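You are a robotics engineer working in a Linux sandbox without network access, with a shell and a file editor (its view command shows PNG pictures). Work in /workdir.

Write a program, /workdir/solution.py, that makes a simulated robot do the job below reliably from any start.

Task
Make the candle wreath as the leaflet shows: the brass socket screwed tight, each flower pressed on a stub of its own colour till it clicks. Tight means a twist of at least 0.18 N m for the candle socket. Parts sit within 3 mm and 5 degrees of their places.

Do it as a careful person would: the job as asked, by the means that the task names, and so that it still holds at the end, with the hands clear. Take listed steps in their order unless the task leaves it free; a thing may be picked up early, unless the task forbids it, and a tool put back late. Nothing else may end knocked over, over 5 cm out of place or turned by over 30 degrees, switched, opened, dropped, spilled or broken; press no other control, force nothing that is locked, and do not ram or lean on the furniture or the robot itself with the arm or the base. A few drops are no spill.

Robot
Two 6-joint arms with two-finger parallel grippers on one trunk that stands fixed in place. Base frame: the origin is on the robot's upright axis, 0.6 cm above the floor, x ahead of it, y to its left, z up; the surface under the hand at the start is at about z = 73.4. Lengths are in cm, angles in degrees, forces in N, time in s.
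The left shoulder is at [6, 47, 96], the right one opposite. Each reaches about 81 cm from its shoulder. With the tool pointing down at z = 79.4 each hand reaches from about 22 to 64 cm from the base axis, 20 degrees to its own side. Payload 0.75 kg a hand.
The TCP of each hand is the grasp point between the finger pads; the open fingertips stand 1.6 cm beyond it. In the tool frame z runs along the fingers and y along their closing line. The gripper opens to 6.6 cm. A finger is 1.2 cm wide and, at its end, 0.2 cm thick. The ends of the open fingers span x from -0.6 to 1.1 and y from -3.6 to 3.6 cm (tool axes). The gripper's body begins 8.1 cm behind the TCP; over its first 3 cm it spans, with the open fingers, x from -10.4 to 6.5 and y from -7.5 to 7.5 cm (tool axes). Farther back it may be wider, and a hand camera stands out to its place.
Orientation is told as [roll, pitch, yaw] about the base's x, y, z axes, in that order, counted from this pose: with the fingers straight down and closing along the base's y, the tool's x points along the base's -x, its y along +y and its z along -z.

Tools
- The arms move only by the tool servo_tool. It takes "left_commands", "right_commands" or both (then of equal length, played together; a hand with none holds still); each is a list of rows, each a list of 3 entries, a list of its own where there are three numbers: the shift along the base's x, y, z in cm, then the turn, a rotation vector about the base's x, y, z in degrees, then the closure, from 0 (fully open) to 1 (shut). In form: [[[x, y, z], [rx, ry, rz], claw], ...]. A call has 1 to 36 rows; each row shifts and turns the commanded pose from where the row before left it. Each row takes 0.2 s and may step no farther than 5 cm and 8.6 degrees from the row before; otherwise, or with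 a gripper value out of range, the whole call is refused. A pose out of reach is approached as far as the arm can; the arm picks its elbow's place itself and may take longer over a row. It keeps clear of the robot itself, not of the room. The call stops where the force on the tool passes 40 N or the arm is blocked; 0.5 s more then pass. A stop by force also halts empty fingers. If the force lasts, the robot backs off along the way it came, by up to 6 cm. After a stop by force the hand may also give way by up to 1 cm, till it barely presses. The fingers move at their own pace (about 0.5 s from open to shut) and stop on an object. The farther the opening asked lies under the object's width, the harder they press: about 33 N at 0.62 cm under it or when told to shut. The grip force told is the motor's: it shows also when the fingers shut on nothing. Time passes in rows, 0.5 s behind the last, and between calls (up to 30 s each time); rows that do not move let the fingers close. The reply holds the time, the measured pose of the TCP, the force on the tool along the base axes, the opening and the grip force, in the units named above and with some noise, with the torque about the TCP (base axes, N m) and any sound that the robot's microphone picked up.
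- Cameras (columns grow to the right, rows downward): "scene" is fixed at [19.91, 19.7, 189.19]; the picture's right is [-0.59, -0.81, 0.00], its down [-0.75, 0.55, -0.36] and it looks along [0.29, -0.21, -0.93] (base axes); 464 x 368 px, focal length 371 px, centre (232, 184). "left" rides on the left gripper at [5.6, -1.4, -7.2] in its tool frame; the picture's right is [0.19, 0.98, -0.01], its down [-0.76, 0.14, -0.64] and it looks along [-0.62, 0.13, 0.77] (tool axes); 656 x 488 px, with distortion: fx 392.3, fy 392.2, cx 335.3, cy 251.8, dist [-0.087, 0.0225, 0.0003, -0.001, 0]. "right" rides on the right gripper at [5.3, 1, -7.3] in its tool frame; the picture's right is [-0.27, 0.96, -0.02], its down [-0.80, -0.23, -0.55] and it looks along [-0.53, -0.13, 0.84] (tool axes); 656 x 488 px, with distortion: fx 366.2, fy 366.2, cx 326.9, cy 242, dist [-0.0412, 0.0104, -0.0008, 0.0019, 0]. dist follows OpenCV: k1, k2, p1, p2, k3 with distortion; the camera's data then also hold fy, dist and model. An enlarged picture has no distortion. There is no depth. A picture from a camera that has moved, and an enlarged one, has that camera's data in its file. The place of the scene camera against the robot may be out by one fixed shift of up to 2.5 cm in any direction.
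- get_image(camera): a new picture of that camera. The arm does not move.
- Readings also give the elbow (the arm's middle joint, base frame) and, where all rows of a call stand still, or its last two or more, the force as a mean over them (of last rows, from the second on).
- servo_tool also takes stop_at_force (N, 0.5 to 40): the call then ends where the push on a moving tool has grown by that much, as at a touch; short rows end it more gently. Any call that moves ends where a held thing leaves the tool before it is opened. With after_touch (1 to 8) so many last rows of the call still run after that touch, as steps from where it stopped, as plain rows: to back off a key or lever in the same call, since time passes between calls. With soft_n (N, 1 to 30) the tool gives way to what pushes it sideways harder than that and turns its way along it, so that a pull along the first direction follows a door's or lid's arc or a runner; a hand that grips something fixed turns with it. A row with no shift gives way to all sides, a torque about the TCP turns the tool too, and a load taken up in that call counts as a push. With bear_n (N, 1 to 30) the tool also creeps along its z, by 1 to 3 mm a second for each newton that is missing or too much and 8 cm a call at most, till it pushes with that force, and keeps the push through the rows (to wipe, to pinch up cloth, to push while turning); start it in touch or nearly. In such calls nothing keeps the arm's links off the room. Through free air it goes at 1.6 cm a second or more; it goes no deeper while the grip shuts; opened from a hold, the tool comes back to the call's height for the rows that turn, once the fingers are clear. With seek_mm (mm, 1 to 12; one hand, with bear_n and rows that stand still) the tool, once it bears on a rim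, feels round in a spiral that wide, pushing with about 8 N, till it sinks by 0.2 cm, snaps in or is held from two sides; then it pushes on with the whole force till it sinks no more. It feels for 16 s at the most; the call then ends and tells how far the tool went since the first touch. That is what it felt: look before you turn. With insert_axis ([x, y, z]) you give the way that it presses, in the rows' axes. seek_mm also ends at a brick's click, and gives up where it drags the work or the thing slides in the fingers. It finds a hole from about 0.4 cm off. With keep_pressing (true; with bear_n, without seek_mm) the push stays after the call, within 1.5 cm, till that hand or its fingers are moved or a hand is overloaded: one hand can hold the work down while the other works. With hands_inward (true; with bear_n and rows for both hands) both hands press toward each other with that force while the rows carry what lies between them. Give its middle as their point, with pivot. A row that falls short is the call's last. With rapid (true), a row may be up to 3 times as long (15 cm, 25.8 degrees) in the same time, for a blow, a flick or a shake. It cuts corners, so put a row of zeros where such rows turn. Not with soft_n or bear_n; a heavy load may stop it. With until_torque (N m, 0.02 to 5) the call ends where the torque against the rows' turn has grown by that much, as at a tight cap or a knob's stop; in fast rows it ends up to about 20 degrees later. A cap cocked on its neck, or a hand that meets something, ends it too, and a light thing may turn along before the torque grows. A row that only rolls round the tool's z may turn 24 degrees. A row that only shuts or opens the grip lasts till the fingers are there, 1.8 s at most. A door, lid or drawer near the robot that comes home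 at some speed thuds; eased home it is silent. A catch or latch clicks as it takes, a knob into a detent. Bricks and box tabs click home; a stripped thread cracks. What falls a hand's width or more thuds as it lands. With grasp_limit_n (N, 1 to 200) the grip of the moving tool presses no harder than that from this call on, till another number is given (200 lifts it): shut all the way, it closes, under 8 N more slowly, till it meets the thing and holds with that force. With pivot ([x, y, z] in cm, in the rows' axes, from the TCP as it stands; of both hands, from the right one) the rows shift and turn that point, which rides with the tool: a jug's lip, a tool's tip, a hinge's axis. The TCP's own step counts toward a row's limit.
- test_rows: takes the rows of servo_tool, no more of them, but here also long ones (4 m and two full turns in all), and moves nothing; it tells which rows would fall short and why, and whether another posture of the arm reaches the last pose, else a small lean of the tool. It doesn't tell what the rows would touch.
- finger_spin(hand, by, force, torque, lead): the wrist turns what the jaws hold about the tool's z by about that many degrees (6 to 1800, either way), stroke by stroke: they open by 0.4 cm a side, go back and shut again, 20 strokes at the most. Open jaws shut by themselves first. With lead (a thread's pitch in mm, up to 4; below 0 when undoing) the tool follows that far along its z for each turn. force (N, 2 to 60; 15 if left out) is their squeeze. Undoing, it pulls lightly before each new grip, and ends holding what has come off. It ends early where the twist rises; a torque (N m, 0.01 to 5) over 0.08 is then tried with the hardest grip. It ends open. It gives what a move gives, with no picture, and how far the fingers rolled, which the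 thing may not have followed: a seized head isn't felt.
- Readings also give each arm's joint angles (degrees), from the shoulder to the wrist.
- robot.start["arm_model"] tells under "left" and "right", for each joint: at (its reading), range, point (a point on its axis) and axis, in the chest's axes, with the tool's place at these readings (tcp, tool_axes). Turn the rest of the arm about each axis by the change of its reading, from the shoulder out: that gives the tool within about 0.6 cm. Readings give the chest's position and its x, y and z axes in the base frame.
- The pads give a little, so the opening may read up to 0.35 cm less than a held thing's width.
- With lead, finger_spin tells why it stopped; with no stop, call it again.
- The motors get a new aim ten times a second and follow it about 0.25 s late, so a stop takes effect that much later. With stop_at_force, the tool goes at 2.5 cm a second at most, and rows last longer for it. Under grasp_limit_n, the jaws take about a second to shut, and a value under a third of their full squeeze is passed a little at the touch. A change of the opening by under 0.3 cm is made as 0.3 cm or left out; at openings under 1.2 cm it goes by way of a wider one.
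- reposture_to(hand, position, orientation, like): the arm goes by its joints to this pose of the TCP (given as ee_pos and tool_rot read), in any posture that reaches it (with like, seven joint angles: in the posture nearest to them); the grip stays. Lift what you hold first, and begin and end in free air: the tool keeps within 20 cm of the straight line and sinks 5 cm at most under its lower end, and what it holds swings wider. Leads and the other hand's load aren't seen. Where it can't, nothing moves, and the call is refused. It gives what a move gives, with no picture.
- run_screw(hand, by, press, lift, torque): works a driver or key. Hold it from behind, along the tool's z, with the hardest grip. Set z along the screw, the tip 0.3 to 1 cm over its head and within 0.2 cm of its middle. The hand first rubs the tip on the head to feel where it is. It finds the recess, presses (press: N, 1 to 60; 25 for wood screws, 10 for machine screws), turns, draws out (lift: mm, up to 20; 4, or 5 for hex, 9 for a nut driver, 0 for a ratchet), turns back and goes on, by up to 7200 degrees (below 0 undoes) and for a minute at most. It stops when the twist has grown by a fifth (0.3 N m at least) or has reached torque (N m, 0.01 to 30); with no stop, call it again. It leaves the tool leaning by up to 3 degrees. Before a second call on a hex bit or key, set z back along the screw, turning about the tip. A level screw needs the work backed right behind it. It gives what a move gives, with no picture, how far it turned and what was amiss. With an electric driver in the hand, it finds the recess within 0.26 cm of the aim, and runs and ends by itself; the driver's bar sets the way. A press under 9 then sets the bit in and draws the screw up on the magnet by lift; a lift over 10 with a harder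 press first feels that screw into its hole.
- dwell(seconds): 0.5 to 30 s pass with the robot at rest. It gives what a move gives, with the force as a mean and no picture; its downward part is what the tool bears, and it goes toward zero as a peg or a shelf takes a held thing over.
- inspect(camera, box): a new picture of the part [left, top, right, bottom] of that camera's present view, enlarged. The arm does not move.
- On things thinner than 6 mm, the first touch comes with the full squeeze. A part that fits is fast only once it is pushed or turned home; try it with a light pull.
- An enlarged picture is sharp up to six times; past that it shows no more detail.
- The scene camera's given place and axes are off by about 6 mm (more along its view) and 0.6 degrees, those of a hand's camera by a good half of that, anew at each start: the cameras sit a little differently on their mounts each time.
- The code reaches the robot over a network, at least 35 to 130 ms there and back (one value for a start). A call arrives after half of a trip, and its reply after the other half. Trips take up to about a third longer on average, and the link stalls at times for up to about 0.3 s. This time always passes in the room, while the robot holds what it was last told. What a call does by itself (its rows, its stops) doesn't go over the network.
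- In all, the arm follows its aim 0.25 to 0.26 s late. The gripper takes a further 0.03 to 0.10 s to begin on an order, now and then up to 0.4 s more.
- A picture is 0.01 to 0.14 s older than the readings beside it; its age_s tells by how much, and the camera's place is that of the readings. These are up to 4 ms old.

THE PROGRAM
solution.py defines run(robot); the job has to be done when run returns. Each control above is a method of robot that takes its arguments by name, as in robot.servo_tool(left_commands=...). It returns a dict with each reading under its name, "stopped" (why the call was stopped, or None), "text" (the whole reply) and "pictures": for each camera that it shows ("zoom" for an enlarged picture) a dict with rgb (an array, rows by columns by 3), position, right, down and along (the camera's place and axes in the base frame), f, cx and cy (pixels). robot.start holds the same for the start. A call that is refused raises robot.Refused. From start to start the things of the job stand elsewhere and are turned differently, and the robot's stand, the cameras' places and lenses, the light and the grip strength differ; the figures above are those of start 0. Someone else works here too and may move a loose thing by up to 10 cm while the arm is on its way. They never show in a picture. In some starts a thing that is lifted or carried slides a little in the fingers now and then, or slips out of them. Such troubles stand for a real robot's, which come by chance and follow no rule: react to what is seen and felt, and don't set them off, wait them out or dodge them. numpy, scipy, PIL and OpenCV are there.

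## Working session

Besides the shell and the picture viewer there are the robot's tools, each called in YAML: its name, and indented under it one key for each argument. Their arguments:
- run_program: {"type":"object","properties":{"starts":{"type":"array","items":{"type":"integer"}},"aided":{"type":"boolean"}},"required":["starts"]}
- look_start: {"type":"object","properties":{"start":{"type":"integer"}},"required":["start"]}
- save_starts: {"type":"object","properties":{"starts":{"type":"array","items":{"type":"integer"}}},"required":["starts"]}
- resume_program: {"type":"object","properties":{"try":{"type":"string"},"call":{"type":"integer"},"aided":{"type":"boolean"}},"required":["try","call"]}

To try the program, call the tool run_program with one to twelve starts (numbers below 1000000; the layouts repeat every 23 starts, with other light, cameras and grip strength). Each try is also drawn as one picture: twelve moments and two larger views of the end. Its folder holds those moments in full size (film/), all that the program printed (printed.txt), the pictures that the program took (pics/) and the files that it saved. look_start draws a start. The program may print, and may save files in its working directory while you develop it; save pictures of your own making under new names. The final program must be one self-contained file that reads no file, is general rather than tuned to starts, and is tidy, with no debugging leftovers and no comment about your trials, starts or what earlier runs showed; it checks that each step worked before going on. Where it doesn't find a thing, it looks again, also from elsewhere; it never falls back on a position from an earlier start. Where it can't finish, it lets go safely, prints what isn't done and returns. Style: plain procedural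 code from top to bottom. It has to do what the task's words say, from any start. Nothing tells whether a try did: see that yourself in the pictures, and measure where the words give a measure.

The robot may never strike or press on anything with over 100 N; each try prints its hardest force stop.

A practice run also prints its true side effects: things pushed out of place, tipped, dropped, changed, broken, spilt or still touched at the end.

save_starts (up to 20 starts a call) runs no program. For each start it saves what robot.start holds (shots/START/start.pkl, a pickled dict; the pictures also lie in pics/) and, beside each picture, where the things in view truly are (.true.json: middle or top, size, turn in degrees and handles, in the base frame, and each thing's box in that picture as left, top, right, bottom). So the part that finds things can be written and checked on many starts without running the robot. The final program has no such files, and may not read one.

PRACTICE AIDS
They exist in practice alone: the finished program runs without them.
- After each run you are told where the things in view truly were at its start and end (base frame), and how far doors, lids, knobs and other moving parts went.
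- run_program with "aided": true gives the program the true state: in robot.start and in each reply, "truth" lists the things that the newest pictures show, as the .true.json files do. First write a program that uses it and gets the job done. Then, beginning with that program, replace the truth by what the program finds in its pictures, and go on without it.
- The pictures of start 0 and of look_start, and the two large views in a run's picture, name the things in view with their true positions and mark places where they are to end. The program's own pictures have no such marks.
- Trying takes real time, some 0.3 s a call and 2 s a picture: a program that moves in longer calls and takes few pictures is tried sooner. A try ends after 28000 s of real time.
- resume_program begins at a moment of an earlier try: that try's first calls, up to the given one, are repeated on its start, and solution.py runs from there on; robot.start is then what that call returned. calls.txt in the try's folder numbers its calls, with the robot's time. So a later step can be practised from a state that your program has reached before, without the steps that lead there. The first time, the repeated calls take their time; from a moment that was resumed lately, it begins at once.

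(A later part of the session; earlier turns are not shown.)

```bash
cd /workdir && cat src/10_geometry.py src/20_solids.py src/25_models.py
```

```text
"""Assemble the candle wreath with two arms.

Lengths are in cm and angles in degrees; poses are 4x4 matrices in the base frame.
"""
import cv2
import numpy as np
from scipy import ndimage
from scipy.optimize import least_squares
from scipy.spatial import ConvexHull, cKDTree
from scipy.spatial.transform import Rotation

# ---------------------------------------------------------------- geometry

X, Y, Z = np.eye(3)


def unit(v):
    v = np.asarray(v, float)
    return v / np.maximum(np.linalg.norm(v, axis=-1, keepdims=True), 1e-12)


def length(v):
    return np.linalg.norm(v, axis=-1)


def heading(v):
    return np.degrees(np.arctan2(v[1], v[0]))


def toward(angle):
    return np.array([np.cos(np.radians(angle)), np.sin(np.radians(angle)), 0.0])


def wrapped(angle):
    return (angle + 180.0) % 360.0 - 180.0


def angle_between(a, b):
    return np.degrees(np.arccos(np.clip(unit(a) @ unit(b), -1, 1)))


def shift(v):
    pose = np.eye(4)
    pose[:3, 3] = v
    return pose


def turn(vector, about=None):
    """The turn by a rotation vector, about the origin or a given point."""
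    pose = np.eye(4)
    pose[:3, :3] = cv2.Rodrigues(np.radians(np.asarray(vector, float)))[0]
    if about is not None:
        pose[:3, 3] = about - pose[:3, :3] @ about
    return pose


def turn_vector(pose):
    return Rotation.from_matrix(pose[:3, :3]).as_rotvec(degrees=True)


def turn_onto(a, b, about=None):
    """The shortest turn that takes direction a to direction b."""
    return turn(unit(np.cross(a, b)) * angle_between(a, b), about)


def twist(six):
    pose = turn(six[3:6])
    pose[:3, 3] = six[:3]
    return pose


def untwist(pose):
    return np.r_[pose[:3, 3], turn_vector(pose)]


def inverse(pose):
    return np.linalg.inv(pose)


def moved(pose, points):
    return np.asarray(points, float) @ pose[:3, :3].T + pose[:3, 3]


def place(pose):
    return pose[:3, 3].copy()


def standing(position, yaw=0.0):
    return shift(position) @ turn(Z * yaw)


def grid(xs, ys):
    return np.stack(np.meshgrid(xs, ys, [0.0], indexing="ij"), axis=-1).reshape(-1, 3)


def patch(radius, step):
    """Level shifts that fill a circle."""
    steps = np.arange(-np.ceil(radius / step), np.ceil(radius / step) + 1) * step
    shifts = grid(steps, steps)
    return shifts[length(shifts) <= steps[-1]]


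# ---------------------------------------------------------------- solids
# A solid holds triangles (for hiding), points on its edges with the normals of the two faces
# that meet there (for outlines), and painted points on its skin (for colour and clearance).

PAINTS = ["wood", "brass", "green", "pink", "yellow", "purple", "cream", "glass", "other"]


def loft(rings, paints, step=0.3):
    """The solid spanned by polygons of equal corner count; one paint, or one for each band."""
    a = np.asarray(rings, float)
    b = np.roll(a, -1, axis=1)
    names = [paints] * (len(a) - 1) if isinstance(paints, str) else paints
    paint = np.repeat([PAINTS.index(name) for name in names], a.shape[1]).reshape(len(a) - 1, -1)
    cross = np.cross(b[1:] - a[:-1], a[1:] - b[:-1])
    normal = unit(cross)
    start = np.r_[a[1:-1], a[:-1]].reshape(-1, 3)
    span = np.r_[b[1:-1], a[1:]].reshape(-1, 3) - start
    one = np.r_[normal[:-1], normal].reshape(-1, 3)
    two = np.r_[normal[1:], np.roll(normal, 1, axis=1)].reshape(-1, 3)
    bend = (one * two).sum(1)
    sharp = (bend < 0.6) | np.r_[paint[:-1] != paint[1:], paint < 0].ravel()
    count = np.where(sharp | (bend < 0.9999), np.ceil(length(span) / step - 1e-6), 0).astype(int)
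    i = np.repeat(np.arange(len(count)), count)
    along = (np.arange(len(i)) - (np.cumsum(count) - count)[i] + 0.5) / count[i]
    quads = np.stack([a[:-1], b[:-1], b[1:], a[1:]], axis=2).reshape(-1, 4, 3)
    faces = np.r_[quads[:, :3], quads[:, [0, 2, 3]]]
    faces = faces[length(np.cross(faces[:, 1] - faces[:, 0], faces[:, 2] - faces[:, 0])) > 1e-6]
    area = np.cumsum(length(cross).ravel() / 2)
    k = np.arange(int(area[-1] / step ** 2) + 1)
    j = np.searchsorted(area, (k + 0.5) * area[-1] / len(k))
    u, v = (k * 0.7549 % 1)[:, None], (k * 0.5698 % 1)[:, None]
    q = quads[j]
    skin = (q[:, 0] * (1 - u) + q[:, 1] * u) * (1 - v) + (q[:, 3] * (1 - u) + q[:, 2] * u) * v
    return {"faces": faces, "edge": start[i] + span[i] * along[:, None], "span": span[i] / count[i, None],
            "one": one[i], "two": two[i], "sharp": sharp[i],
            "skin": skin, "normal": normal.reshape(-1, 3)[j], "paint": paint.ravel()[j]}


def lathe(profile, paints, sides=32, step=0.3):
    """A solid of revolution about z from (radius, height) pairs."""
    circle = np.array([toward(360.0 * (k + 0.5) / sides) for k in range(sides)])
    return loft([circle * radius + Z * height for radius, height in profile], paints, step)


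def prism(corners, low, high, paint, step=0.3):
    """An upright prism over a convex, counter-clockwise polygon."""
    ring = np.c_[corners, np.zeros(len(corners))]
    middle = np.tile(ring.mean(0), (len(ring), 1))
    return loft([middle + Z * low, ring + Z * low, ring + Z * high, middle + Z * high], paint, step)


def rectangle(x0, x1, y0, y1):
    return np.array([[x0, y0], [x1, y0], [x1, y1], [x0, y1]], float)


def posed(solid, pose):
    out = dict(solid, span=solid["span"] @ pose[:3, :3].T)
    for key in ("faces", "edge", "skin"):
        out[key] = moved(pose, solid[key])
    for key in ("one", "two", "normal"):
        out[key] = unit(solid[key] @ inverse(pose[:3, :3]))
    return out


def scaled(solid, size):
    return posed(solid, np.diag([size, size, size, 1.0]))


def joined(solids):
    return {key: np.concatenate([solid[key] for solid in solids]) for key in solids[0]}


def hull(points):
    """The convex hull of points: its corners, triangles and bounding planes."""
    found = ConvexHull(points)
    return {"corners": found.points[found.vertices], "faces": found.points[found.simplices],
            "planes": np.unique(found.equations.round(6), axis=0)}


def block(x0, x1, y0, y1, z0, z1):
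    return np.array([[x, y, z] for x in (x0, x1) for y in (y0, y1) for z in (z0, z1)], float)


def outermost(points):
    """A few points that span nearly the same hull as all of them."""
    ways = [toward(angle) * np.cos(rise) + Z * np.sin(rise) for angle in range(0, 360, 30) for rise in (-1.2, -0.3, 0.3, 1.2)]
    return points[np.unique((points @ np.transpose(ways)).argmax(0))]


# ---------------------------------------------------------------- the kit, at its nominal size

BASE_RADIUS, BASE_THICKNESS, STUB_CIRCLE, SLOT_OUT = 12.205, 1.54, 8.02, 11.12
STUB_SHOULDER, STUB_TOP, STUD_TOP, SLOT_TOP = 2.34, 3.47, 1.58, 1.33
RING_FLOOR, SOCKET_FLOOR, CHIMNEY_HEIGHT = 0.22, 1.84, 10.45
STUB_ANGLES = 22.5 + 45.0 * np.arange(8)
BOARD_HALF, BOARD_THICKNESS = np.array([15.03, 43.97]), 1.04


def slot_block(x, y, height):
    steps = [(x, y, 0), (x, y, height), (0.34, 1.045, height), (0.34, 1.045, 0)]
    return loft([np.c_[rectangle(-x, x, -y, y), [z] * 4] for x, y, z in steps], "wood")


def base_disc():
    return lathe([(BASE_RADIUS, -BASE_THICKNESS), (BASE_RADIUS, 0), (0, 0)], "wood", 120, 0.7)


def base_solid():
    """The wooden base; its origin is the foot of the stud and its slot lies toward -x."""
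    stub = lathe([(0, 0), (0.48, 0), (0.48, STUB_SHOULDER), (0.3, STUB_SHOULDER), (0.3, 3.23), (0.18, STUB_TOP),
                  (0, STUB_TOP)], "other", 16)
    stud = lathe([(0, 0), (0.35, 0), (0.35, STUD_TOP), (0, STUD_TOP)], "other", 16)
    stubs = [posed(stub, shift(toward(angle) * STUB_CIRCLE)) for angle in STUB_ANGLES]
    return joined([base_disc(), stud, posed(slot_block(0.78, 1.585, SLOT_TOP), shift(-X * SLOT_OUT))] + stubs)


def board_fittings():
    peg = lathe([(0.28, 0), (0.28, 0.8), (0, 0.8)], "wood", 12)
    cup = lathe([(1.8, 0), (1.8, 1.17), (1.19, 1.17), (1.19, 0)], "wood")
    pegs = [posed(peg, shift([0.49, side * (17.54 + 7.3 * k), 0])) for side in (-1, 1) for k in range(4)]
    return joined(pegs + [posed(cup, shift([-8.52, -18.05, 0])), posed(slot_block(1.1, 1.8, 1.42), shift([-8.5, 36.5, 0]))])


def board_solid():
    """The work board with its pegs and holders; its origin is the middle of its top."""
    x, y = BOARD_HALF
    return joined([prism(rectangle(-x, x, -y, y), -BOARD_THICKNESS, 0, "other", 1.0), board_fittings()])


def leaflet_solid():
    """The leaflet, leaning back behind the board, in the board's frame."""
    card = prism(rectangle(0, 0.4, -21.1, 21.1), 0, 30.2, "other", 0.7)
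    return posed(card, shift([15.6, 0, -0.5]) @ turn(Y * 30.3))


def ring_solid():
    profile = [(0.47, RING_FLOOR), (0.47, 0), (2.905, 0), (2.905, RING_FLOOR), (2.905, 1.31), (2.64, 1.31), (2.64, RING_FLOOR)]
    return lathe(profile + profile[:2], ["other"] * 3 + ["brass"] * 5, 40)


def socket_solid():
    profile = [(0, 1.5), (0.36, 1.5), (0.36, 0), (1.6, 0), (1.6, 1.87), (1.6, 3.66), (1.19, 3.66), (1.19, SOCKET_FLOOR),
               (0, SOCKET_FLOOR)]
    return lathe(profile, ["other"] * 4 + ["brass"] * 4, 12)


def arc_solid():
    """A quarter of the wreath; its origin lies under its middle and its outer side toward +x."""
    section = np.array([(6.21, 0), (6.21, 2.1), (9.83, 2.1), (9.83, 0)])
    rings = [section[:, :1] * toward(angle) + section[:, 1:] * Z for angle in np.linspace(-44.2, 44.2, 15)]
    body = loft([np.tile(rings[0].mean(0), (4, 1))] + rings + [np.tile(rings[-1].mean(0), (4, 1))], "green")
    hole = lathe([(0.66, 2.101), (0.56, 2.101), (0.56, 0), (0.66, 0)], "other", 16, 0.2)
    holes = [posed(hole, shift(toward(angle) * STUB_CIRCLE)) for angle in (-22.5, 22.5)]
    return posed(joined([body] + holes), shift(-X * STUB_CIRCLE))


def flower_solid(colour):
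    stem = [(0, 1.1), (0.32, 1.1), (0.32, 0), (0.88, 0), (0.92, 1.31), (1.6, 1.69), (1.3, 1.98)]
    petals = [(1.84, 2.23), (1.2, 2.48), (1.76, 2.73), (0.9, 2.77), (1.24, 2.97), (0.616, 2.99)]
    return lathe(stem + petals + [(0.35, 3.18), (0, 3.22)], ["green"] * 6 + [colour] * 6 + ["other"] * 2, 24)


def slab(corners, half, bevel):
    """A piece of the bow: a convex, counter-clockwise polygon in the x-z plane, with bevelled edges."""
    outer = np.array(corners, float)
    inward = unit(np.roll(outer, -1, 0) - outer)[:, ::-1] * [-1, 1]
    mitre = inward + np.roll(inward, 1, 0)
    inner = outer + bevel * mitre / (mitre * inward).sum(1)[:, None]
    middle = outer * 0 + outer.mean(0)
    layers = [(middle, -half), (inner, -half), (outer, bevel - half), (outer, half - bevel), (inner, half), (middle, half)]
    return posed(loft([np.c_[ring, [y] * len(ring)] for ring, y in layers], "purple", 0.25), turn(X * 90))


def bow_solid():
    wing = slab([(0.5, 2.9), (2.56, 2.26), (3.0, 3.38), (2.56, 4.6), (0.5, 3.75)], 0.515, 0.13)
    tail = slab([(0.5, 1.87), (1.02, 1.13), (2.07, 1.2), (0.5, 3.14)], 0.27, 0.02)
    knot = [(0.48, 1.1), (0.68, 1.35), (0.68, 3.8), (0.48, 4.05)]
    knot = slab(knot + [(-x, z) for x, z in knot[::-1]], 0.6, 0.2)
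    steps = [(0, 0, 0), (0.87, 0.19, 0), (1.005, 0.313, 0.14), (1.005, 0.313, 1.09), (0, 0, 1.09)]
    tab = loft([np.c_[rectangle(-x, x, -y, y), [z] * 4] for x, y, z in steps], "purple", 0.2)
    return joined([knot, tab] + [posed(piece, turn(Z * angle)) for piece in (wing, tail) for angle in (0, 180)])


def candle_solid():
    body = [(0, 0), (0.98, 0), (1.105, 0.12), (1.105, 5.95), (0.915, 6.18), (0.2, 6.18)]
    return lathe(body + [(0.457, 6.8), (0.11, 7.98), (0, 7.98)], ["cream"] * 5 + ["brass"] * 3, 24)


def chimney_solid():
    profile = [(2.27, CHIMNEY_HEIGHT), (2.27, 0), (2.5, 0), (2.5, CHIMNEY_HEIGHT)]
    return lathe(profile + profile[:2], "glass", 40)
```

```bash
cd /workdir && cat src/30_vision.py src/40_arms.py
```

```text
# ---------------------------------------------------------------- fitting solids to pictures
# A view holds a picture ("rgb"), its camera's pose and pinhole ("f", "c") and the triangles of
# whatever is known to stand in the way ("screens").


def as_view(picture):
    pose = shift(picture["position"])
    axes = np.array([picture["right"], picture["down"], picture["along"]], float).T
    pose[:3, :3] = Rotation.from_matrix(axes).as_matrix()
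    return {"rgb": np.asarray(picture["rgb"], np.uint8), "pose": pose, "f": float(picture["f"]),
            "c": np.array([picture["cx"], picture["cy"]], float) - 0.5, "screens": np.zeros((0, 3, 3))}


def project(view, points):
    local = (np.asarray(points, float) - view["pose"][:3, 3]) @ view["pose"][:3, :3]
    return view["f"] * local[..., :2] / np.maximum(local[..., 2:], 1e-3) + view["c"]


def on_level(view, pixels, height):
    """Where the rays through these pixels meet a level plane."""
    flat = (np.asarray(pixels, float) - view["c"]) / view["f"]
    rays = np.concatenate([flat, np.ones_like(flat[..., :1])], axis=-1) @ view["pose"][:3, :3].T
    eye = place(view["pose"])
    return eye + rays * (height - eye[2]) / np.minimum(rays[..., 2:], -1e-3)


def in_picture(view, pixels, border=2):
    rows, columns = view["rgb"].shape[:2]
    return np.all((pixels >= border) & (pixels <= [columns - 1 - border, rows - 1 - border]), axis=-1)


def sample(image, pixels):
    pixels = np.asarray(pixels, np.float32)
    grid = pixels.reshape(len(pixels), -1, 2)
    return cv2.remap(image, grid, None, cv2.INTER_LINEAR).reshape(pixels.shape[:-1] + image.shape[2:])


def hidden(eye, points, faces, slack=0.12):
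    """Which points lie behind any of the triangles."""
    if not len(faces) or not len(points):
        return np.zeros(len(points), bool)
    rays = points - eye
    rays = rays * (1 - slack / length(rays))[:, None]
    corners = faces - eye
    middle = corners.mean(1)
    radius = length(corners - middle[:, None]).max(1)
    axis = unit(unit(rays).mean(0))
    cone = np.arccos(np.clip((unit(rays) @ axis).min(), -1, 1))
    spread = np.where(radius < length(middle), np.arcsin(np.minimum(radius / length(middle), 1)), np.pi)
    a, b, c = corners[np.arccos(np.clip(unit(middle) @ axis, -1, 1)) < cone + spread].transpose(1, 0, 2)
    volume = (np.cross(a, b) * c).sum(1)
    volume = np.where(np.abs(volume) < 1e-9, 1e-9, volume)[:, None]
    rays = rays.astype(np.float32)
    u, v, w = (rays @ (np.cross(p, q) / volume).T.astype(np.float32) for p, q in ((b, c), (c, a), (a, b)))
    return ((u > 0) & (v > 0) & (w > 0) & (u + v + w > 1)).any(1)


def outline(solid, pose, view):
    """The visible edge points of a solid, with their normals in the picture and their lengths."""
    eye = moved(inverse(pose), place(view["pose"]))
    look = unit(eye - solid["edge"])
    one, two = (look * solid["one"]).sum(1), (look * solid["two"]).sum(1)
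    i = np.flatnonzero((one * two < 0) | (solid["sharp"] & (one > 0.08) & (two > 0.08)))
    i = i[in_picture(view, project(view, moved(pose, solid["edge"][i])))]
    i = i[~hidden(eye, solid["edge"][i] + 0.02 * unit(solid["one"][i] + solid["two"][i]), solid["faces"])]
    i = i[~hidden(place(view["pose"]), moved(pose, solid["edge"][i]), view["screens"])]
    points = moved(pose, solid["edge"][i])
    run = project(view, points + 0.01 * solid["span"][i] @ pose[:3, :3].T) - project(view, points)
    weight = length(np.cross(solid["span"][i], look[i])) * np.where(one[i] * two[i] < 0, 1.0, 0.6)
    return points, unit(run[:, ::-1] * [1, -1]), np.minimum(weight, 0.3)


def close_up(view, points, margin, detail):
    """The part of a view around these points, at no more than detail pixels a cm, with its edge maps."""
    per_cm = view["f"] / length(points.mean(0) - place(view["pose"]))
    pixels = project(view, points)
    size = np.array(view["rgb"].shape[1::-1])
    low = np.clip(pixels.min(0) - margin * per_cm - 6, 0, size - 16).astype(int)
    high = np.clip(pixels.max(0) + margin * per_cm + 6, low + 16, size).astype(int)
    rgb = view["rgb"][low[1]:high[1], low[0]:high[0]]
    factor = min(1.0, max(detail / per_cm, 8 / (high - low).min()))
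    if factor < 1:
        rgb = cv2.resize(rgb, None, fx=factor, fy=factor, interpolation=cv2.INTER_AREA)
    lab = cv2.cvtColor(rgb.astype(np.float32) / 255, cv2.COLOR_RGB2Lab) * np.float32([0.7, 1, 1])
    lab = cv2.GaussianBlur(lab, (0, 0), 0.7)
    gx, gy = cv2.Scharr(lab, cv2.CV_32F, 1, 0) / 32, cv2.Scharr(lab, cv2.CV_32F, 0, 1) / 32
    xx, yy, xy = (gx * gx).sum(2), (gy * gy).sum(2), (gx * gy).sum(2)
    edges = np.dstack([xx - yy, 2 * xy])
    faint = np.float32(np.clip(8 * np.percentile(xx + yy, 30), 0.3, 1.5))
    return dict(view, rgb=rgb, f=view["f"] * factor, c=(view["c"] - low + 0.5) * factor - 0.5,
                per_cm=per_cm * factor, edges=edges, ways=edges / (xx + yy + faint)[..., None])


def edge_response(field, pixels, normals):
    """How much of an edge with these normals the field has at these pixels (points by trials)."""
    value = sample(field, pixels)
    nx, ny = normals[:, :1], normals[:, 1:]
    return value[..., 0] * (nx * nx - ny * ny) + value[..., 1] * 2 * nx * ny


def sweep(view, solid, pose, shifts):
    """How well a solid's outline lies on the picture's edges, for each of these shifts."""
    points, normals, weight = outline(solid, pose, view)
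    if len(points) < 5:
        return np.zeros(len(shifts))
    return weight @ edge_response(view["ways"], project(view, points[:, None] + shifts), normals) / weight.sum()


def edges_near(view, pixels, normals, reach):
    """The offsets along the normals at which the picture has edges, and how clear these are."""
    steps = np.arange(-np.ceil(reach) - 1, np.ceil(reach) + 1.1, 0.5)
    across = pixels[:, None] + steps[None, :, None] * normals[:, None]
    height = ndimage.gaussian_filter1d(np.sqrt(np.maximum(edge_response(view["edges"], across, normals), 0)), 1.0)
    left, mid, right = height[:, :-2], height[:, 1:-1], height[:, 2:]
    clear = np.maximum(edge_response(view["ways"], across[:, 1:-1], normals), 0) ** 2 * ((mid > left) & (mid >= right))
    clear *= np.minimum(1, 2.5 * mid / (ndimage.maximum_filter1d(mid, 15) + 1e-6)) ** 2
    offsets = steps[1:-1] + np.clip(0.25 * (right - left) / np.maximum(2 * mid - left - right, 1e-6), -0.25, 0.25)
    top = np.argsort(-clear, axis=1)[:, :5]
    return np.take_along_axis(offsets, top, 1), np.take_along_axis(clear, top, 1)


def fit(solid, pose, views, spread, frame=None, reach=0.4, detail=45, expected=None):
    """Refine a solid's pose on the edges of the views.

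    spread tells how far it may lie from the expected pose: three shifts and three turns in the axes of
    frame and, if given, a change of size. reach is how far the outline may be off at first.
    Returns the pose, the share of the outline found in each view and the covariance in frame's axes.
    """
    spread = np.maximum(np.r_[spread, 0.0][:7], 1e-6)
    frame = shift(place(pose)) if frame is None else frame
    back = inverse(frame)
    state = np.zeros(7) if expected is None else np.r_[untwist(back @ pose @ inverse(expected) @ frame), 0]
    corners = solid["skin"][::max(1, len(solid["skin"]) // 200)]
    shares, stiffness = np.zeros(len(views)), np.diag(spread ** -2.0)
    while True:
        last = reach * detail <= 3.01
        terms = []
        for k, whole in enumerate(views):
            view = close_up(whole, moved(pose, corners), 2 * reach + 0.4, min(detail, max(14, 7 / reach)))
            points, normals, weight = outline(solid, pose, view)
            if len(points) < 5:
                continue
            pixels = project(view, points)
            width = max(reach * view["per_cm"], 2.5)
            local = moved(back, points)
            nudged = [moved(twist(step), local) for step in np.eye(6) * 1e-3] + [local * 1.001]
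            slope = np.array([((project(view, moved(frame, p)) - pixels) * normals).sum(1) * 1e3 for p in nudged]).T
            terms.append((k, slope, *edges_near(view, pixels, normals, 1.5 * width), weight, width))
        change = np.zeros(7)
        for blur in np.geomspace(0.7, 0.3, 8):
            stiffness, pull = np.diag(spread ** -2.0), -state / spread ** 2
            for k, slope, offsets, clear, weight, width in terms:
                miss = (offsets - (slope @ change)[:, None]) / width
                match = clear * np.exp(-0.5 * (miss / blur) ** 2)
                match *= (weight / (match.sum(1) + 0.15) / (blur * width) ** 2 * 3)[:, None]
                stiffness = stiffness + slope.T @ (slope * match.sum(1)[:, None])
                pull = pull + slope.T @ (match * offsets).sum(1)
                shares[k] = weight @ (np.sqrt(clear) * np.exp(-2 * miss ** 2)).max(1) / weight.sum()
            change = np.linalg.solve(stiffness, pull)
        state += change
        pose = frame @ twist(change) @ np.diag([1 + change[6]] * 3 + [1]) @ back @ pose
        if last:
            return pose, shares, np.linalg.inv(stiffness)[:6, :6]
        reach = max(reach / 2, 3 / detail)


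# ---------------------------------------------------------------- the arms
# Joint angles run from the waist to the wrist. "q" are the true ones; the motors read q - zero.

SIDES = {"left": -1, "right": 1}
SHOULDERS = {"left": shift([6, 47, 96]), "right": shift([6, -47, 96])}
UPPER_ARM, FOREARM, HAND_LENGTH = np.array([6.0, 0.0, 30.0]), 30.0, 19.98
FINGERS_DOWN = np.diag([-1.0, 1, -1, 1])
JOINTS_LOW, JOINTS_HIGH = np.array([-120, -50, 24, -140, 16, -165]), np.array([120, 68.5, 150, 140, 120, 165])
SAG, DEAD_BAND = np.array([0, 1.1, 0.45, 0, 0.1, 0]), np.array([0.14, 0.8, 0.2, 0.1, 0.03, 0.05])
STIFFNESS = np.array([120, 255, 227, 65, 120, 30])
OPENING, FINGERTIP = 6.6, np.array([0.33, 0.0, 1.47])
FINGER_SECTIONS = [(-8.1, -2.4, 2.4, 0.6, 2.9), (-5.0, -2.9, 2.5, 0.55, 2.9), (-3.0, -1.76, 1.71, 0.43, 2.12),
                   (1.47, -0.17, 0.83, 0.0, 0.15)]
FINGER_RINGS = np.array([np.c_[rectangle(*section[1:]), [section[0]] * 4] for section in FINGER_SECTIONS])
FINGERS = {side: [hull(rings.reshape(-1, 3) * [1, side, 1]) for rings in (FINGER_RINGS[:3], FINGER_RINGS[2:])]
           for side in (-1, 1)}
LINK_HULLS = [[hull(block(-3, 9, -5.5, 5.5, 0, 33))],
              [hull(block(-3, 3, -5.5, 5.5, -3, 9)), hull(block(-2.8, 2.8, -3.8, 3.8, 9, 33))],
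              [hull(block(-2.5, 2.5, -7.8, 7.8, -11.5, -7.8)), hull(block(-3.6, 3.6, -4.5, 4.5, -23, -10.4)),
               hull(block(-10.8, -3, -2.6, 2.6, -15, -9.3))]]
CAMERA_HULL = hull(block(-1.3, 1.3, -1.3, 1.3, -2.4, -0.05))


def links(q):
    """The poses of upper arm, forearm and tool against the shoulder."""
    upper = turn(Z * q[0]) @ turn(Y * q[1])
    fore = upper @ shift(UPPER_ARM) @ turn(Y * q[2]) @ turn(Z * q[3])
    return upper, fore, fore @ shift(Z * FOREARM) @ turn(Y * q[4]) @ turn(Z * q[5]) @ shift(Z * HAND_LENGTH)


def joints_for(tools):
    """The joint angles for tool poses given against the shoulder; too far a pose gets a straight arm."""
    x, y, z = np.moveaxis(tools[..., :3, 3] - HAND_LENGTH * tools[..., :3, 2], -1, 0)
    far, upper, crank = np.sqrt(x * x + y * y + z * z), length(UPPER_ARM), np.arctan2(UPPER_ARM[0], UPPER_ARM[2])
    waist = np.arctan2(y, x)
    shoulder = np.arccos(z / far) - np.arccos(np.clip((far ** 2 + upper ** 2 - FOREARM ** 2) / (2 * far * upper), -1, 1))
    elbow = np.arccos(np.clip((far ** 2 - upper ** 2 - FOREARM ** 2) / (2 * upper * FOREARM), -1, 1))
    slope = shoulder + elbow
    along = np.stack([np.cos(waist) * np.sin(slope), np.sin(waist) * np.sin(slope), np.cos(slope)], axis=-1)
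    across = np.stack([-np.sin(waist), np.cos(waist), 0 * waist], axis=-1)
    m = np.stack([np.cross(across, along), across, along], axis=-2) @ tools[..., :3, :3]
    wrist = [np.arctan2(m[..., 1, 2], m[..., 0, 2]), np.arccos(np.clip(m[..., 2, 2], -1, 1)),
             np.arctan2(m[..., 2, 1], -m[..., 2, 0])]
    return np.degrees(np.stack([waist, shoulder - crank, elbow + crank] + wrist, axis=-1))


def tool_at(arm, q):
    return arm["mount"] @ links(q)[2]


def reach(arm, tools):
    return joints_for(inverse(arm["mount"]) @ tools)


def in_range(q):
    return np.all((q >= JOINTS_LOW) & (q <= JOINTS_HIGH), axis=-1)


def parked(arm):
    return np.array([85.0 * SIDES[arm["hand"]], -25, 115, 0, 90, 0])


def other(job, arm):
    return next(each for each in job["arms"] if each is not arm)


def fingertips(width):
    """The ends of the fingers as a solid in the tool frame."""
    rings = np.r_[FINGER_RINGS[2:], [np.tile(FINGER_RINGS[-1].mean(0), (4, 1))]] + Y * width / 2
    return joined([loft((rings * [1, side, 1])[:, ::side], "other", 0.1) for side in (-1, 1)])


def arm_hulls(arm, q, width):
    """The convex pieces of an arm, each with its pose; the fingers come first."""
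    frames = [arm["mount"] @ frame for frame in links(q)]
    fingers = [(piece, frames[2] @ shift(Y * side * width / 2)) for side in (-1, 1) for piece in FINGERS[side]]
    body = [(piece, frame) for pieces, frame in zip(LINK_HULLS, frames) for piece in pieces]
    return fingers + body + [(CAMERA_HULL, frames[2] @ arm["eye"])]


def new_arm(robot, hand):
    model = robot.start["arm_model"][hand]
    tool = shift(robot.start[hand + "_ee_pos"])
    tool[:3, :3] = Rotation.from_matrix(np.transpose(model["tool_axes"])).as_matrix()
    lens = as_view(robot.start["pictures"][hand])
    eye = inverse(tool) @ lens["pose"]
    return {"hand": hand, "mount": SHOULDERS[hand], "zero": np.zeros(6), "lens": lens, "eye": eye, "told_eye": eye,
            "aim": joints_for(inverse(SHOULDERS[hand]) @ tool) - SAG, "way": np.zeros(6),
            "claw": 0.0, "load": None, "grip": None}


def take_readings(job, reply):
    job["reply"] = reply
    job["heard"] += " ".join(line for line in reply["text"].lower().splitlines() if "click" in line or "crack" in line)
    for arm in job["arms"]:
        hand = arm["hand"]
        tool = shift(reply[hand + "_ee_pos"])
        tool[:3, :3] = Rotation.from_euler("xyz", reply[hand + "_tool_rot"], degrees=True).as_matrix()
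        arm["read"] = joints_for(inverse(SHOULDERS[hand]) @ tool @ FINGERS_DOWN)
        arm["q"] = arm["read"] + arm["zero"]
        arm["tool"] = tool_at(arm, arm["q"])
        arm["width"] = reply[hand + "_gripper_width"]
        arm["force"] = np.array(reply.get(hand + "_mean force", reply[hand + "_contact_force"]))
        if arm["load"]:
            arm["load"]["pose"] = arm["tool"] @ arm["grip"]


def rows_between(arm, start, end, pace):
    """Rows that take the aim along a straight line in joint space, by up to pace degrees each."""
    count = int(np.abs(end - start).max() / pace) + 1
    while True:
        tools = [links(q)[2] for q in np.linspace(start, end, count + 1)]
        steps = [(place(b) - place(a), turn_vector(b @ inverse(a))) for a, b in zip(tools, tools[1:])]
        if all(length(step) < 4.9 and length(spin) < 8.5 for step, spin in steps):
            return [[step.tolist(), spin.tolist(), arm["claw"]] for step, spin in steps]
        count += 1


def steer(job, arm, aims, pace, rest=0, **options):
    """Send the motors through these aims. Tells whether the whole way was played."""
    rows = []
    for aim in aims:
        aim = np.minimum(np.maximum(aim, JOINTS_LOW - 6), JOINTS_HIGH + [6, 1.3, 6, 6, 5, 6])
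        rows += rows_between(arm, arm["aim"], aim, pace)
        arm["aim"] = aim
    rows += [[[0, 0, 0], [0, 0, 0], arm["claw"]]] * rest
    for first in range(0, len(rows), 36):
        reply = job["robot"].servo_tool(**{arm["hand"] + "_commands": rows[first:first + 36]}, **options)
        take_readings(job, reply)
        if reply["stopped"] or "out of reach" in reply["text"]:
            arm["aim"] = arm["read"]
            return False
    return True


def glide(job, arm, path, pace=7.0, rest=0, learn=0.7):
    """Move through true joint angles. The aim leads by sag and friction; a miss in free air corrects it."""
    aims, last = [], arm["q"]
    for q in path:
        way = np.where(np.abs(q - last) > 0.06, np.sign(q - last), arm["way"])
        if way[1] != arm["way"][1]:
            aims.append(last - arm["zero"] - SAG + way * DEAD_BAND)
        aims.append(q - arm["zero"] - SAG + way * DEAD_BAND)
        arm["way"], last = way, q
    done = steer(job, arm, aims, pace, rest)
    if done:
        arm["aim"] = arm["aim"] - learn * np.clip(last - arm["q"], -1.5, 1.5)
    return done


def set_jaws(arm, width):
    """The jaws go to this width with the next move."""
    arm["claw"] = float(np.clip(1 - width / OPENING, 0, 1))


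def line(start, end, step):
    """Poses along a straight line."""
    way, spin = place(end) - place(start), turn_vector(end @ inverse(start))
    shares = np.linspace(0, 1, int(max(length(way), length(spin) / 4) / step) + 2)[1:]
    return np.array([shift(way * share) @ turn(spin * share, place(start)) @ start for share in shares])


def move(job, arm, goal, step=1.0, learn=0.7):
    """Take the tool along a straight line."""
    return glide(job, arm, reach(arm, line(arm["tool"], goal, step)), rest=1, learn=learn)


def work_jaws(job, arm, width, force=200):
    set_jaws(arm, width)
    steer(job, arm, [], 1, rest=2, grasp_limit_n=force)


def push(job, arm, goal, point, force):
    """Keep the tool at the goal and press down at a point, by setting each soft joint's aim beyond it."""
    q = reach(arm, goal)
    local = moved(inverse(goal), point)
    drops = np.array([point[2] - moved(tool_at(arm, q + step), local)[2] for step in np.eye(6) * 0.1]) / 0.1
    return glide(job, arm, [q + force * drops * np.degrees(1) ** 2 / 100 / STIFFNESS], pace=0.6, rest=2, learn=0)
```

```bash
cd /workdir && cat src/45_room.py src/50_calibration.py
```

```text
# ---------------------------------------------------------------- keeping clear and looking

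STAND = grid(np.arange(10, 20), np.arange(-68, 69)) + Z * 83.5


class Trouble(Exception):
    """A step that did not work."""


def ground(job, points):
    """The height of the table, the board or the base under each point."""
    size = job["size"]
    on_board = np.all(np.abs(moved(inverse(job["board"]["pose"]), points)[..., :2]) < BOARD_HALF * size, axis=-1)
    on_base = length((points - place(job["base"]["pose"]))[..., :2]) < BASE_RADIUS * size
    return job["board"]["pose"][2, 3] + size * np.where(on_base, BASE_THICKNESS, (on_board - 1.0) * BOARD_THICKNESS)


def obstacles(job, arm, spare=()):
    """Points on the things in the room but the spared ones; for a given arm, on the other arm as well."""
    things = [thing for thing in job["things"] if not any(thing is each for each in (*spare, arm and arm["load"]))]
    clouds = [moved(thing["pose"], thing["solid"]["skin"]) for thing in things] + [job["clutter"], STAND]
    if arm:
        mate = other(job, arm)
        for piece, pose in arm_hulls(mate, mate["q"], mate["width"]):
            a, b = piece["faces"].reshape(-1, 3), np.roll(piece["faces"], 1, axis=1).reshape(-1, 3)
            clouds.append(moved(pose, np.linspace(a, b, 6).reshape(-1, 3)))
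    return cKDTree(np.concatenate(clouds))


def gap(job, hulls, tree):
    """The least distance of convex pieces from the obstacles and the ground, up to 3 cm."""
    least = 3.0
    for piece, pose in hulls:
        corners = moved(pose, piece["corners"])
        middle = corners.mean(0)
        near = tree.data[tree.query_ball_point(middle, length(corners - middle).max() + least)]
        if len(near):
            planes = piece["planes"] @ inverse(pose)
            least = min(least, (near @ planes[:, :3].T + planes[:, 3]).max(1).min())
        if corners[:, 2].min() < job["base"]["pose"][2, 3] + least:
            least = min(least, (corners[:, 2] - ground(job, corners)).min())
    return least


def clearance(job, arm, q, tree):
    hulls = arm_hulls(arm, q, max(arm["width"], OPENING * (1 - arm["claw"])))
    if arm["load"]:
        hulls.append((arm["load"]["hull"], tool_at(arm, q) @ arm["grip"]))
    return gap(job, hulls, tree)


def detours(start, goal):
    """Ways through joint space: straight, with the arm raised ever more, and then by way of other postures."""
    yield [start, goal]
    lifts = [np.array([0, -rise, fold * rise, 0, 0, 0]) for rise in (3, 6, 10, 15, 22, 34, 50) for fold in (0, 0.6)]
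    for lift in lifts:
        yield [start, start + lift, goal + lift, goal]
    chance = np.random.default_rng(0)
    for _ in range(60):
        one, two = chance.choice(lifts[:10], 2)
        between = (start + goal) / 2 + chance.uniform([-20, -50, -20, -40, -40, -60], [20, -10, 30, 40, 20, 60])
        yield [start, start + one, between, goal + two, goal]


def route(job, arm, goal):
    """A way to the goal that keeps well clear of everything, except where it begins and ends."""
    tree = obstacles(job, arm)
    first, last = clearance(job, arm, arm["q"], tree), clearance(job, arm, goal, tree)
    for path in detours(arm["q"], goal):
        path[1:-1] = [np.clip(q, JOINTS_LOW, JOINTS_HIGH) for q in path[1:-1]]
        steps = np.concatenate([np.linspace(a, b, int(np.abs((b - a) * [1, 1, 0.8, 0.4, 0.4, 0.2]).max() / 1.5) + 2)[1:]
                                for a, b in zip(path, path[1:])])
        if all(clearance(job, arm, q, tree) >= min(2.0, first - 0.2 + 0.2 * k, last - 0.4 + 0.2 * (len(steps) - k))
               for k, q in enumerate(steps)):
            return path[1:]
    raise Trouble("no free way for the %s arm" % arm["hand"])


def travel(job, arm, goal):
    for _ in range(3):
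        if glide(job, arm, route(job, arm, goal), 5.0 if arm["load"] else 7.0, rest=2):
            return
    raise Trouble("the %s arm is held up" % arm["hand"])


def park(job, arm):
    if np.abs(arm["q"] - parked(arm)).max() > 8:
        travel(job, arm, parked(arm))


def camera_view(job, arm):
    """What a hand's camera (or, with no arm, the scene camera) would see, without a new picture."""
    return dict(arm["lens"], pose=arm["tool"] @ arm["eye"]) if arm else job["scene"]


def picture(job, arm, box):
    taken = job["robot"].inspect(camera=arm["hand"] if arm else "scene", box=[int(edge) for edge in box])
    hulls = [each for limb in job["arms"] for each in arm_hulls(limb, limb["q"], limb["width"])[:4 if limb is arm else None]]
    screens = np.concatenate([moved(pose, piece["faces"]) for piece, pose in hulls])
    return dict(as_view(taken["pictures"]["zoom"]), pose=camera_view(job, arm)["pose"], screens=screens)


def look(job, arm, middle=None, radius=0.0):
    """An undistorted picture, enlarged to a ball if one is given."""
    lens = camera_view(job, arm)
    size = np.array(lens["rgb"].shape[1::-1])
    if middle is None:
        return picture(job, arm, [0, 0, *size])
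    half = size / 2 * np.clip(2.2 * lens["f"] * radius / length(middle - place(lens["pose"])) / size[1], 1 / 6, 1)
    centre = np.clip(project(lens, middle), half, size - half)
    return picture(job, arm, [*(centre - half), *(centre + half)])


def viewpoints(arm, target, distances):
    """Postures in which the hand's camera sees the target past the fingertips, and the ways it then looks."""
    ray = unit(FINGERTIP + X * 1.6 - place(arm["eye"]))
    level = turn_onto(ray, -Z)
    turns = np.array([turn(Z * bearing) @ turn(-Y * slant) @ turn(Z * roll) @ level for slant in range(10, 80, 10)
                      for bearing in range(0, 360, 15) for roll in range(0, 360, 30)])
    tools = np.concatenate([shift(target) @ turns @ shift(-place(arm["eye"]) - ray * far) for far in distances])
    q = reach(arm, tools)
    good = in_range(q) & (q[:, 2] > 32) & (q[:, 4] > 22) & (np.abs(q[:, 3]) < 100) & (np.abs(q[:, 5]) < 140)
    return q[good], tools[good, :3, :3] @ ray


def scene_mosaic(job, zoom=4):
    """One enlarged picture of the whole work area."""
    lens = job["scene"]
    size = np.array(lens["rgb"].shape[1::-1])
    pixels = project(lens, grid(np.arange(*AREA_X), np.arange(*AREA_Y)) + Z * job["base"]["pose"][2, 3])
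    rgb = np.zeros((size[1] * zoom, size[0] * zoom, 3), np.uint8)
    whole = dict(lens, rgb=rgb, f=lens["f"] * zoom, c=(lens["c"] + 0.5) * zoom - 0.5)
    for tile in np.unique(pixels[in_picture(lens, pixels)] * zoom // size, axis=0):
        part = picture(job, None, [*(tile * size / zoom), *((tile + 1) * size / zoom)])
        factor = whole["f"] / part["f"]
        onto = np.c_[np.eye(2) * factor, whole["c"] - factor * part["c"]]
        (left, top), (right, bottom) = (tile * size).astype(int), ((tile + 1) * size).astype(int)
        spread = cv2.warpAffine(part["rgb"], onto, rgb.shape[1::-1], borderMode=cv2.BORDER_REPLICATE)
        rgb[top:bottom, left:right] = spread[top:bottom, left:right]
        whole["screens"] = part["screens"]
    return whole


# ---------------------------------------------------------------- finding the base and calibrating on it

AREA_X, AREA_Y, ROUGH_HEIGHT = (20, 90), (-68, 68), 76.3
ZERO_SPREAD, EYE_SPREAD, MOUNT_SPREAD = [1, 0.5, 0.5, 3, 1.5, 2], [0.3, 0.3] + [0.6] * 4, [0.3] * 6


def find_base(view):
    """The base's pose and size in a scene picture, taking it to be at about the usual height."""
    middle = np.array([np.mean(AREA_X), 0, ROUGH_HEIGHT])
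    shifts = grid(np.arange(-22, 22, 0.4), np.arange(-32, 32, 0.4))
    coarse = close_up(view, middle + shifts, BASE_RADIUS, 2.5)
    sizes = np.arange(0.84, 1.12, 0.02)
    scores = np.array([sweep(coarse, scaled(base_disc(), size), shift(middle), shifts) for size in sizes])
    i, j = np.unravel_index(scores.argmax(), scores.shape)
    pose = fit(scaled(base_disc(), sizes[i]), shift(middle + shifts[j]), [view], [1, 1, 0, 0, 0, 0, 0.03], reach=0.8)[0]
    size = sizes[i] * length(pose[:3, 0])
    solid = scaled(base_solid(), size)
    near = close_up(view, moved(pose, solid["skin"]), 1, 5)
    yaw = max(range(0, 45, 2), key=lambda yaw: sweep(near, solid, standing(place(pose), yaw), patch(0.2, 0.2)).max())
    fits = [fit(solid, standing(place(pose), yaw + step), [view], [1, 1, 0, 0, 0, 3]) for step in range(0, 360, 45)]
    pose, shares, _ = max(fits, key=lambda found: found[1][0])
    if shares[0] < 0.5:
        raise Trouble("the base is not in sight")
    return pose, size


def sighting(arm, view, solid, pose, spread, reach):
    """A solid's pose against a hand's camera, with the weights of its six figures."""
    frame = shift(place(pose) - place(view["pose"])) @ view["pose"]
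    for each in (reach, reach / 2):
        pose, shares, doubt = fit(solid, pose, [view], spread, frame, each)
    weights = np.linalg.cholesky(np.linalg.inv(doubt + np.diag([0.015] * 3 + [0.04] * 3) ** 2)).T
    return {"arm": arm, "read": arm["read"], "seen": inverse(view["pose"]) @ pose, "weights": weights, "share": shares[0]}


def sight_base(job, arm, view):
    base, eye = job["base"], place(view["pose"])
    coarse = close_up(view, moved(base["pose"], base["solid"]["skin"]), 7, 4)
    shifts = patch(6, 0.25) @ view["pose"][:3, :3].T
    way = place(base["pose"]) - eye
    rolled = [turn(unit(way) * roll, eye) @ base["pose"] for roll in (-5, -2.5, 0, 2.5, 5)]
    scores = np.array([sweep(coarse, base["solid"], pose, shifts) for pose in rolled])
    i, j = np.unravel_index(scores.argmax(), scores.shape)
    pose = turn_onto(way, way + shifts[j], eye) @ rolled[i]
    return dict(sighting(arm, view, base["solid"], pose, [2, 2, 2, 4, 4, 4], 1.2), size=job["size"])


def adjust(job, sightings):
    """Find the joints' zeros, the seats of arms and cameras and the base's pose and size from sightings."""
    spread = np.r_[3, 3, 3, 5, 0.05, (ZERO_SPREAD + EYE_SPREAD + MOUNT_SPREAD) * 2]
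    first_pose, first_size = job["base"]["pose"], job["size"]

    def misses(state):
        values = state * spread
        job["base"]["pose"], job["size"] = first_pose @ standing(values[:3], values[3]), first_size + values[4]
        for arm, (zero, eye, mount) in zip(job["arms"], values[5:].reshape(2, 3, 6)):
            arm.update(zero=zero, eye=arm["told_eye"] @ twist(eye), mount=SHOULDERS[arm["hand"]] @ twist(mount))
        rows = [state]
        for each in sightings:
            arm, target = each["arm"], np.eye(4)
            if "size" in each:
                target = inverse(tool_at(arm, each["read"] + arm["zero"])) @ job["base"]["pose"]
            due = inverse(arm["eye"]) @ target
            off = place(due) - place(each["seen"]) * job["size"] / each.get("size", job["size"])
            rows.append(each["weights"] @ np.r_[off, turn_vector(due @ inverse(each["seen"]))])
        return np.concatenate(rows)

    left = misses(least_squares(misses, np.zeros(len(spread)), loss="soft_l1", f_scale=3, x_scale="jac").x)
    job["base"]["solid"] = scaled(base_solid(), job["size"])
    return np.median(np.abs(left[len(spread):]))


def calibrate(job):
    """Each hand looks at its own fingers and, from widely differing postures, at the base."""
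    sightings = []
    for arm in job["arms"]:
        postures = viewpoints(arm, place(job["base"]["pose"]), (24, 33, 42))[0]
        tree = obstacles(job, arm)
        chosen = []
        apart = length(postures - np.median(postures, axis=0))
        while len(chosen) < 9 and apart.max() > 0:
            q = postures[apart.argmax()]
            free = clearance(job, arm, q, tree) >= 3 and tool_at(arm, q)[2, 3] > ROUGH_HEIGHT + 14
            chosen += [q] * int(free)
            apart = np.minimum(apart, length((postures - q) * [3, 2, 2, 1, 1, 0.7]) * (1 if free else 1e6))
        while chosen:
            q = chosen.pop(np.argmin([np.abs(q - arm["q"]).max() for q in chosen]))
            set_jaws(arm, OPENING - 2.4 * (len(chosen) % 3 == 1))
            try:
                travel(job, arm, q)
            except Trouble:
                continue
            view = look(job, arm)
            sightings.append(sight_base(job, arm, view))
            bare = dict(view, screens=view["screens"][:0])
            sightings.append(sighting(arm, bare, fingertips(arm["width"]), arm["tool"], [0.5] * 3 + [1] * 3, 1.0))
        park(job, arm)
    sightings = [each for each in sightings if each["share"] > 0.55]
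    if sum("size" in each for each in sightings) < 12 or adjust(job, sightings) > 2:
        raise Trouble("the cameras could not be calibrated on the base")
    take_readings(job, job["reply"])


def new_thing(kind, solid, pose):
    return {"kind": kind, "solid": solid, "pose": pose, "hull": hull(outermost(solid["faces"].reshape(-1, 3)))}


def lay_out_board(job, pose):
    job["board"].update(new_thing("board", scaled(board_fittings(), job["size"]), pose))
    job["leaflet"].update(new_thing("leaflet", leaflet_solid(), pose))


def begin(robot):
    """Fold the arms away, find the base and bring both arms and all cameras into one frame."""
    job = {"robot": robot, "arms": [new_arm(robot, hand) for hand in SIDES], "board": {}, "leaflet": {},
           "scene": as_view(robot.start["pictures"]["scene"]), "base": {"pose": shift(Z * ROUGH_HEIGHT)},
           "clutter": np.zeros((0, 3)), "heard": ""}
    job["things"] = [job["base"], job["board"], job["leaflet"]]
    take_readings(job, robot.start)
    for arm in job["arms"]:
        glide(job, arm, [arm["q"] - [0, 10, 0, 0, 0, 0], parked(arm)], rest=2)
    mosaic = scene_mosaic(job)
    pose, job["size"] = find_base(mosaic)
    job["base"].update(new_thing("base", scaled(base_solid(), job["size"]), pose))
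    lay_out_board(job, pose @ shift(-Z * BASE_THICKNESS * job["size"]))
    job["clutter"] = grid(np.arange(*AREA_X), np.arange(*AREA_Y)) + Z * (ROUGH_HEIGHT + 11)
    calibrate(job)
    job["clutter"] = np.zeros((0, 3))
    down = shift(-Z * BASE_THICKNESS * job["size"])
    lay_out_board(job, job["base"]["pose"] @ down)
    whole = joined([job["base"]["solid"], posed(scaled(board_solid(), job["size"]), down)])
    seen = standing(on_level(mosaic, project(mosaic, place(pose)), job["base"]["pose"][2, 3]), heading(pose[:3, 0]))
    for reach in (1.0, 0.4):
        seen = fit(whole, seen, [mosaic], [2, 2, 2, 0.5, 0.5, 0.5], reach=reach, expected=job["base"]["pose"])[0]
    mosaic["pose"] = job["scene"]["pose"] = job["base"]["pose"] @ inverse(seen) @ mosaic["pose"]
    return job, mosaic
```

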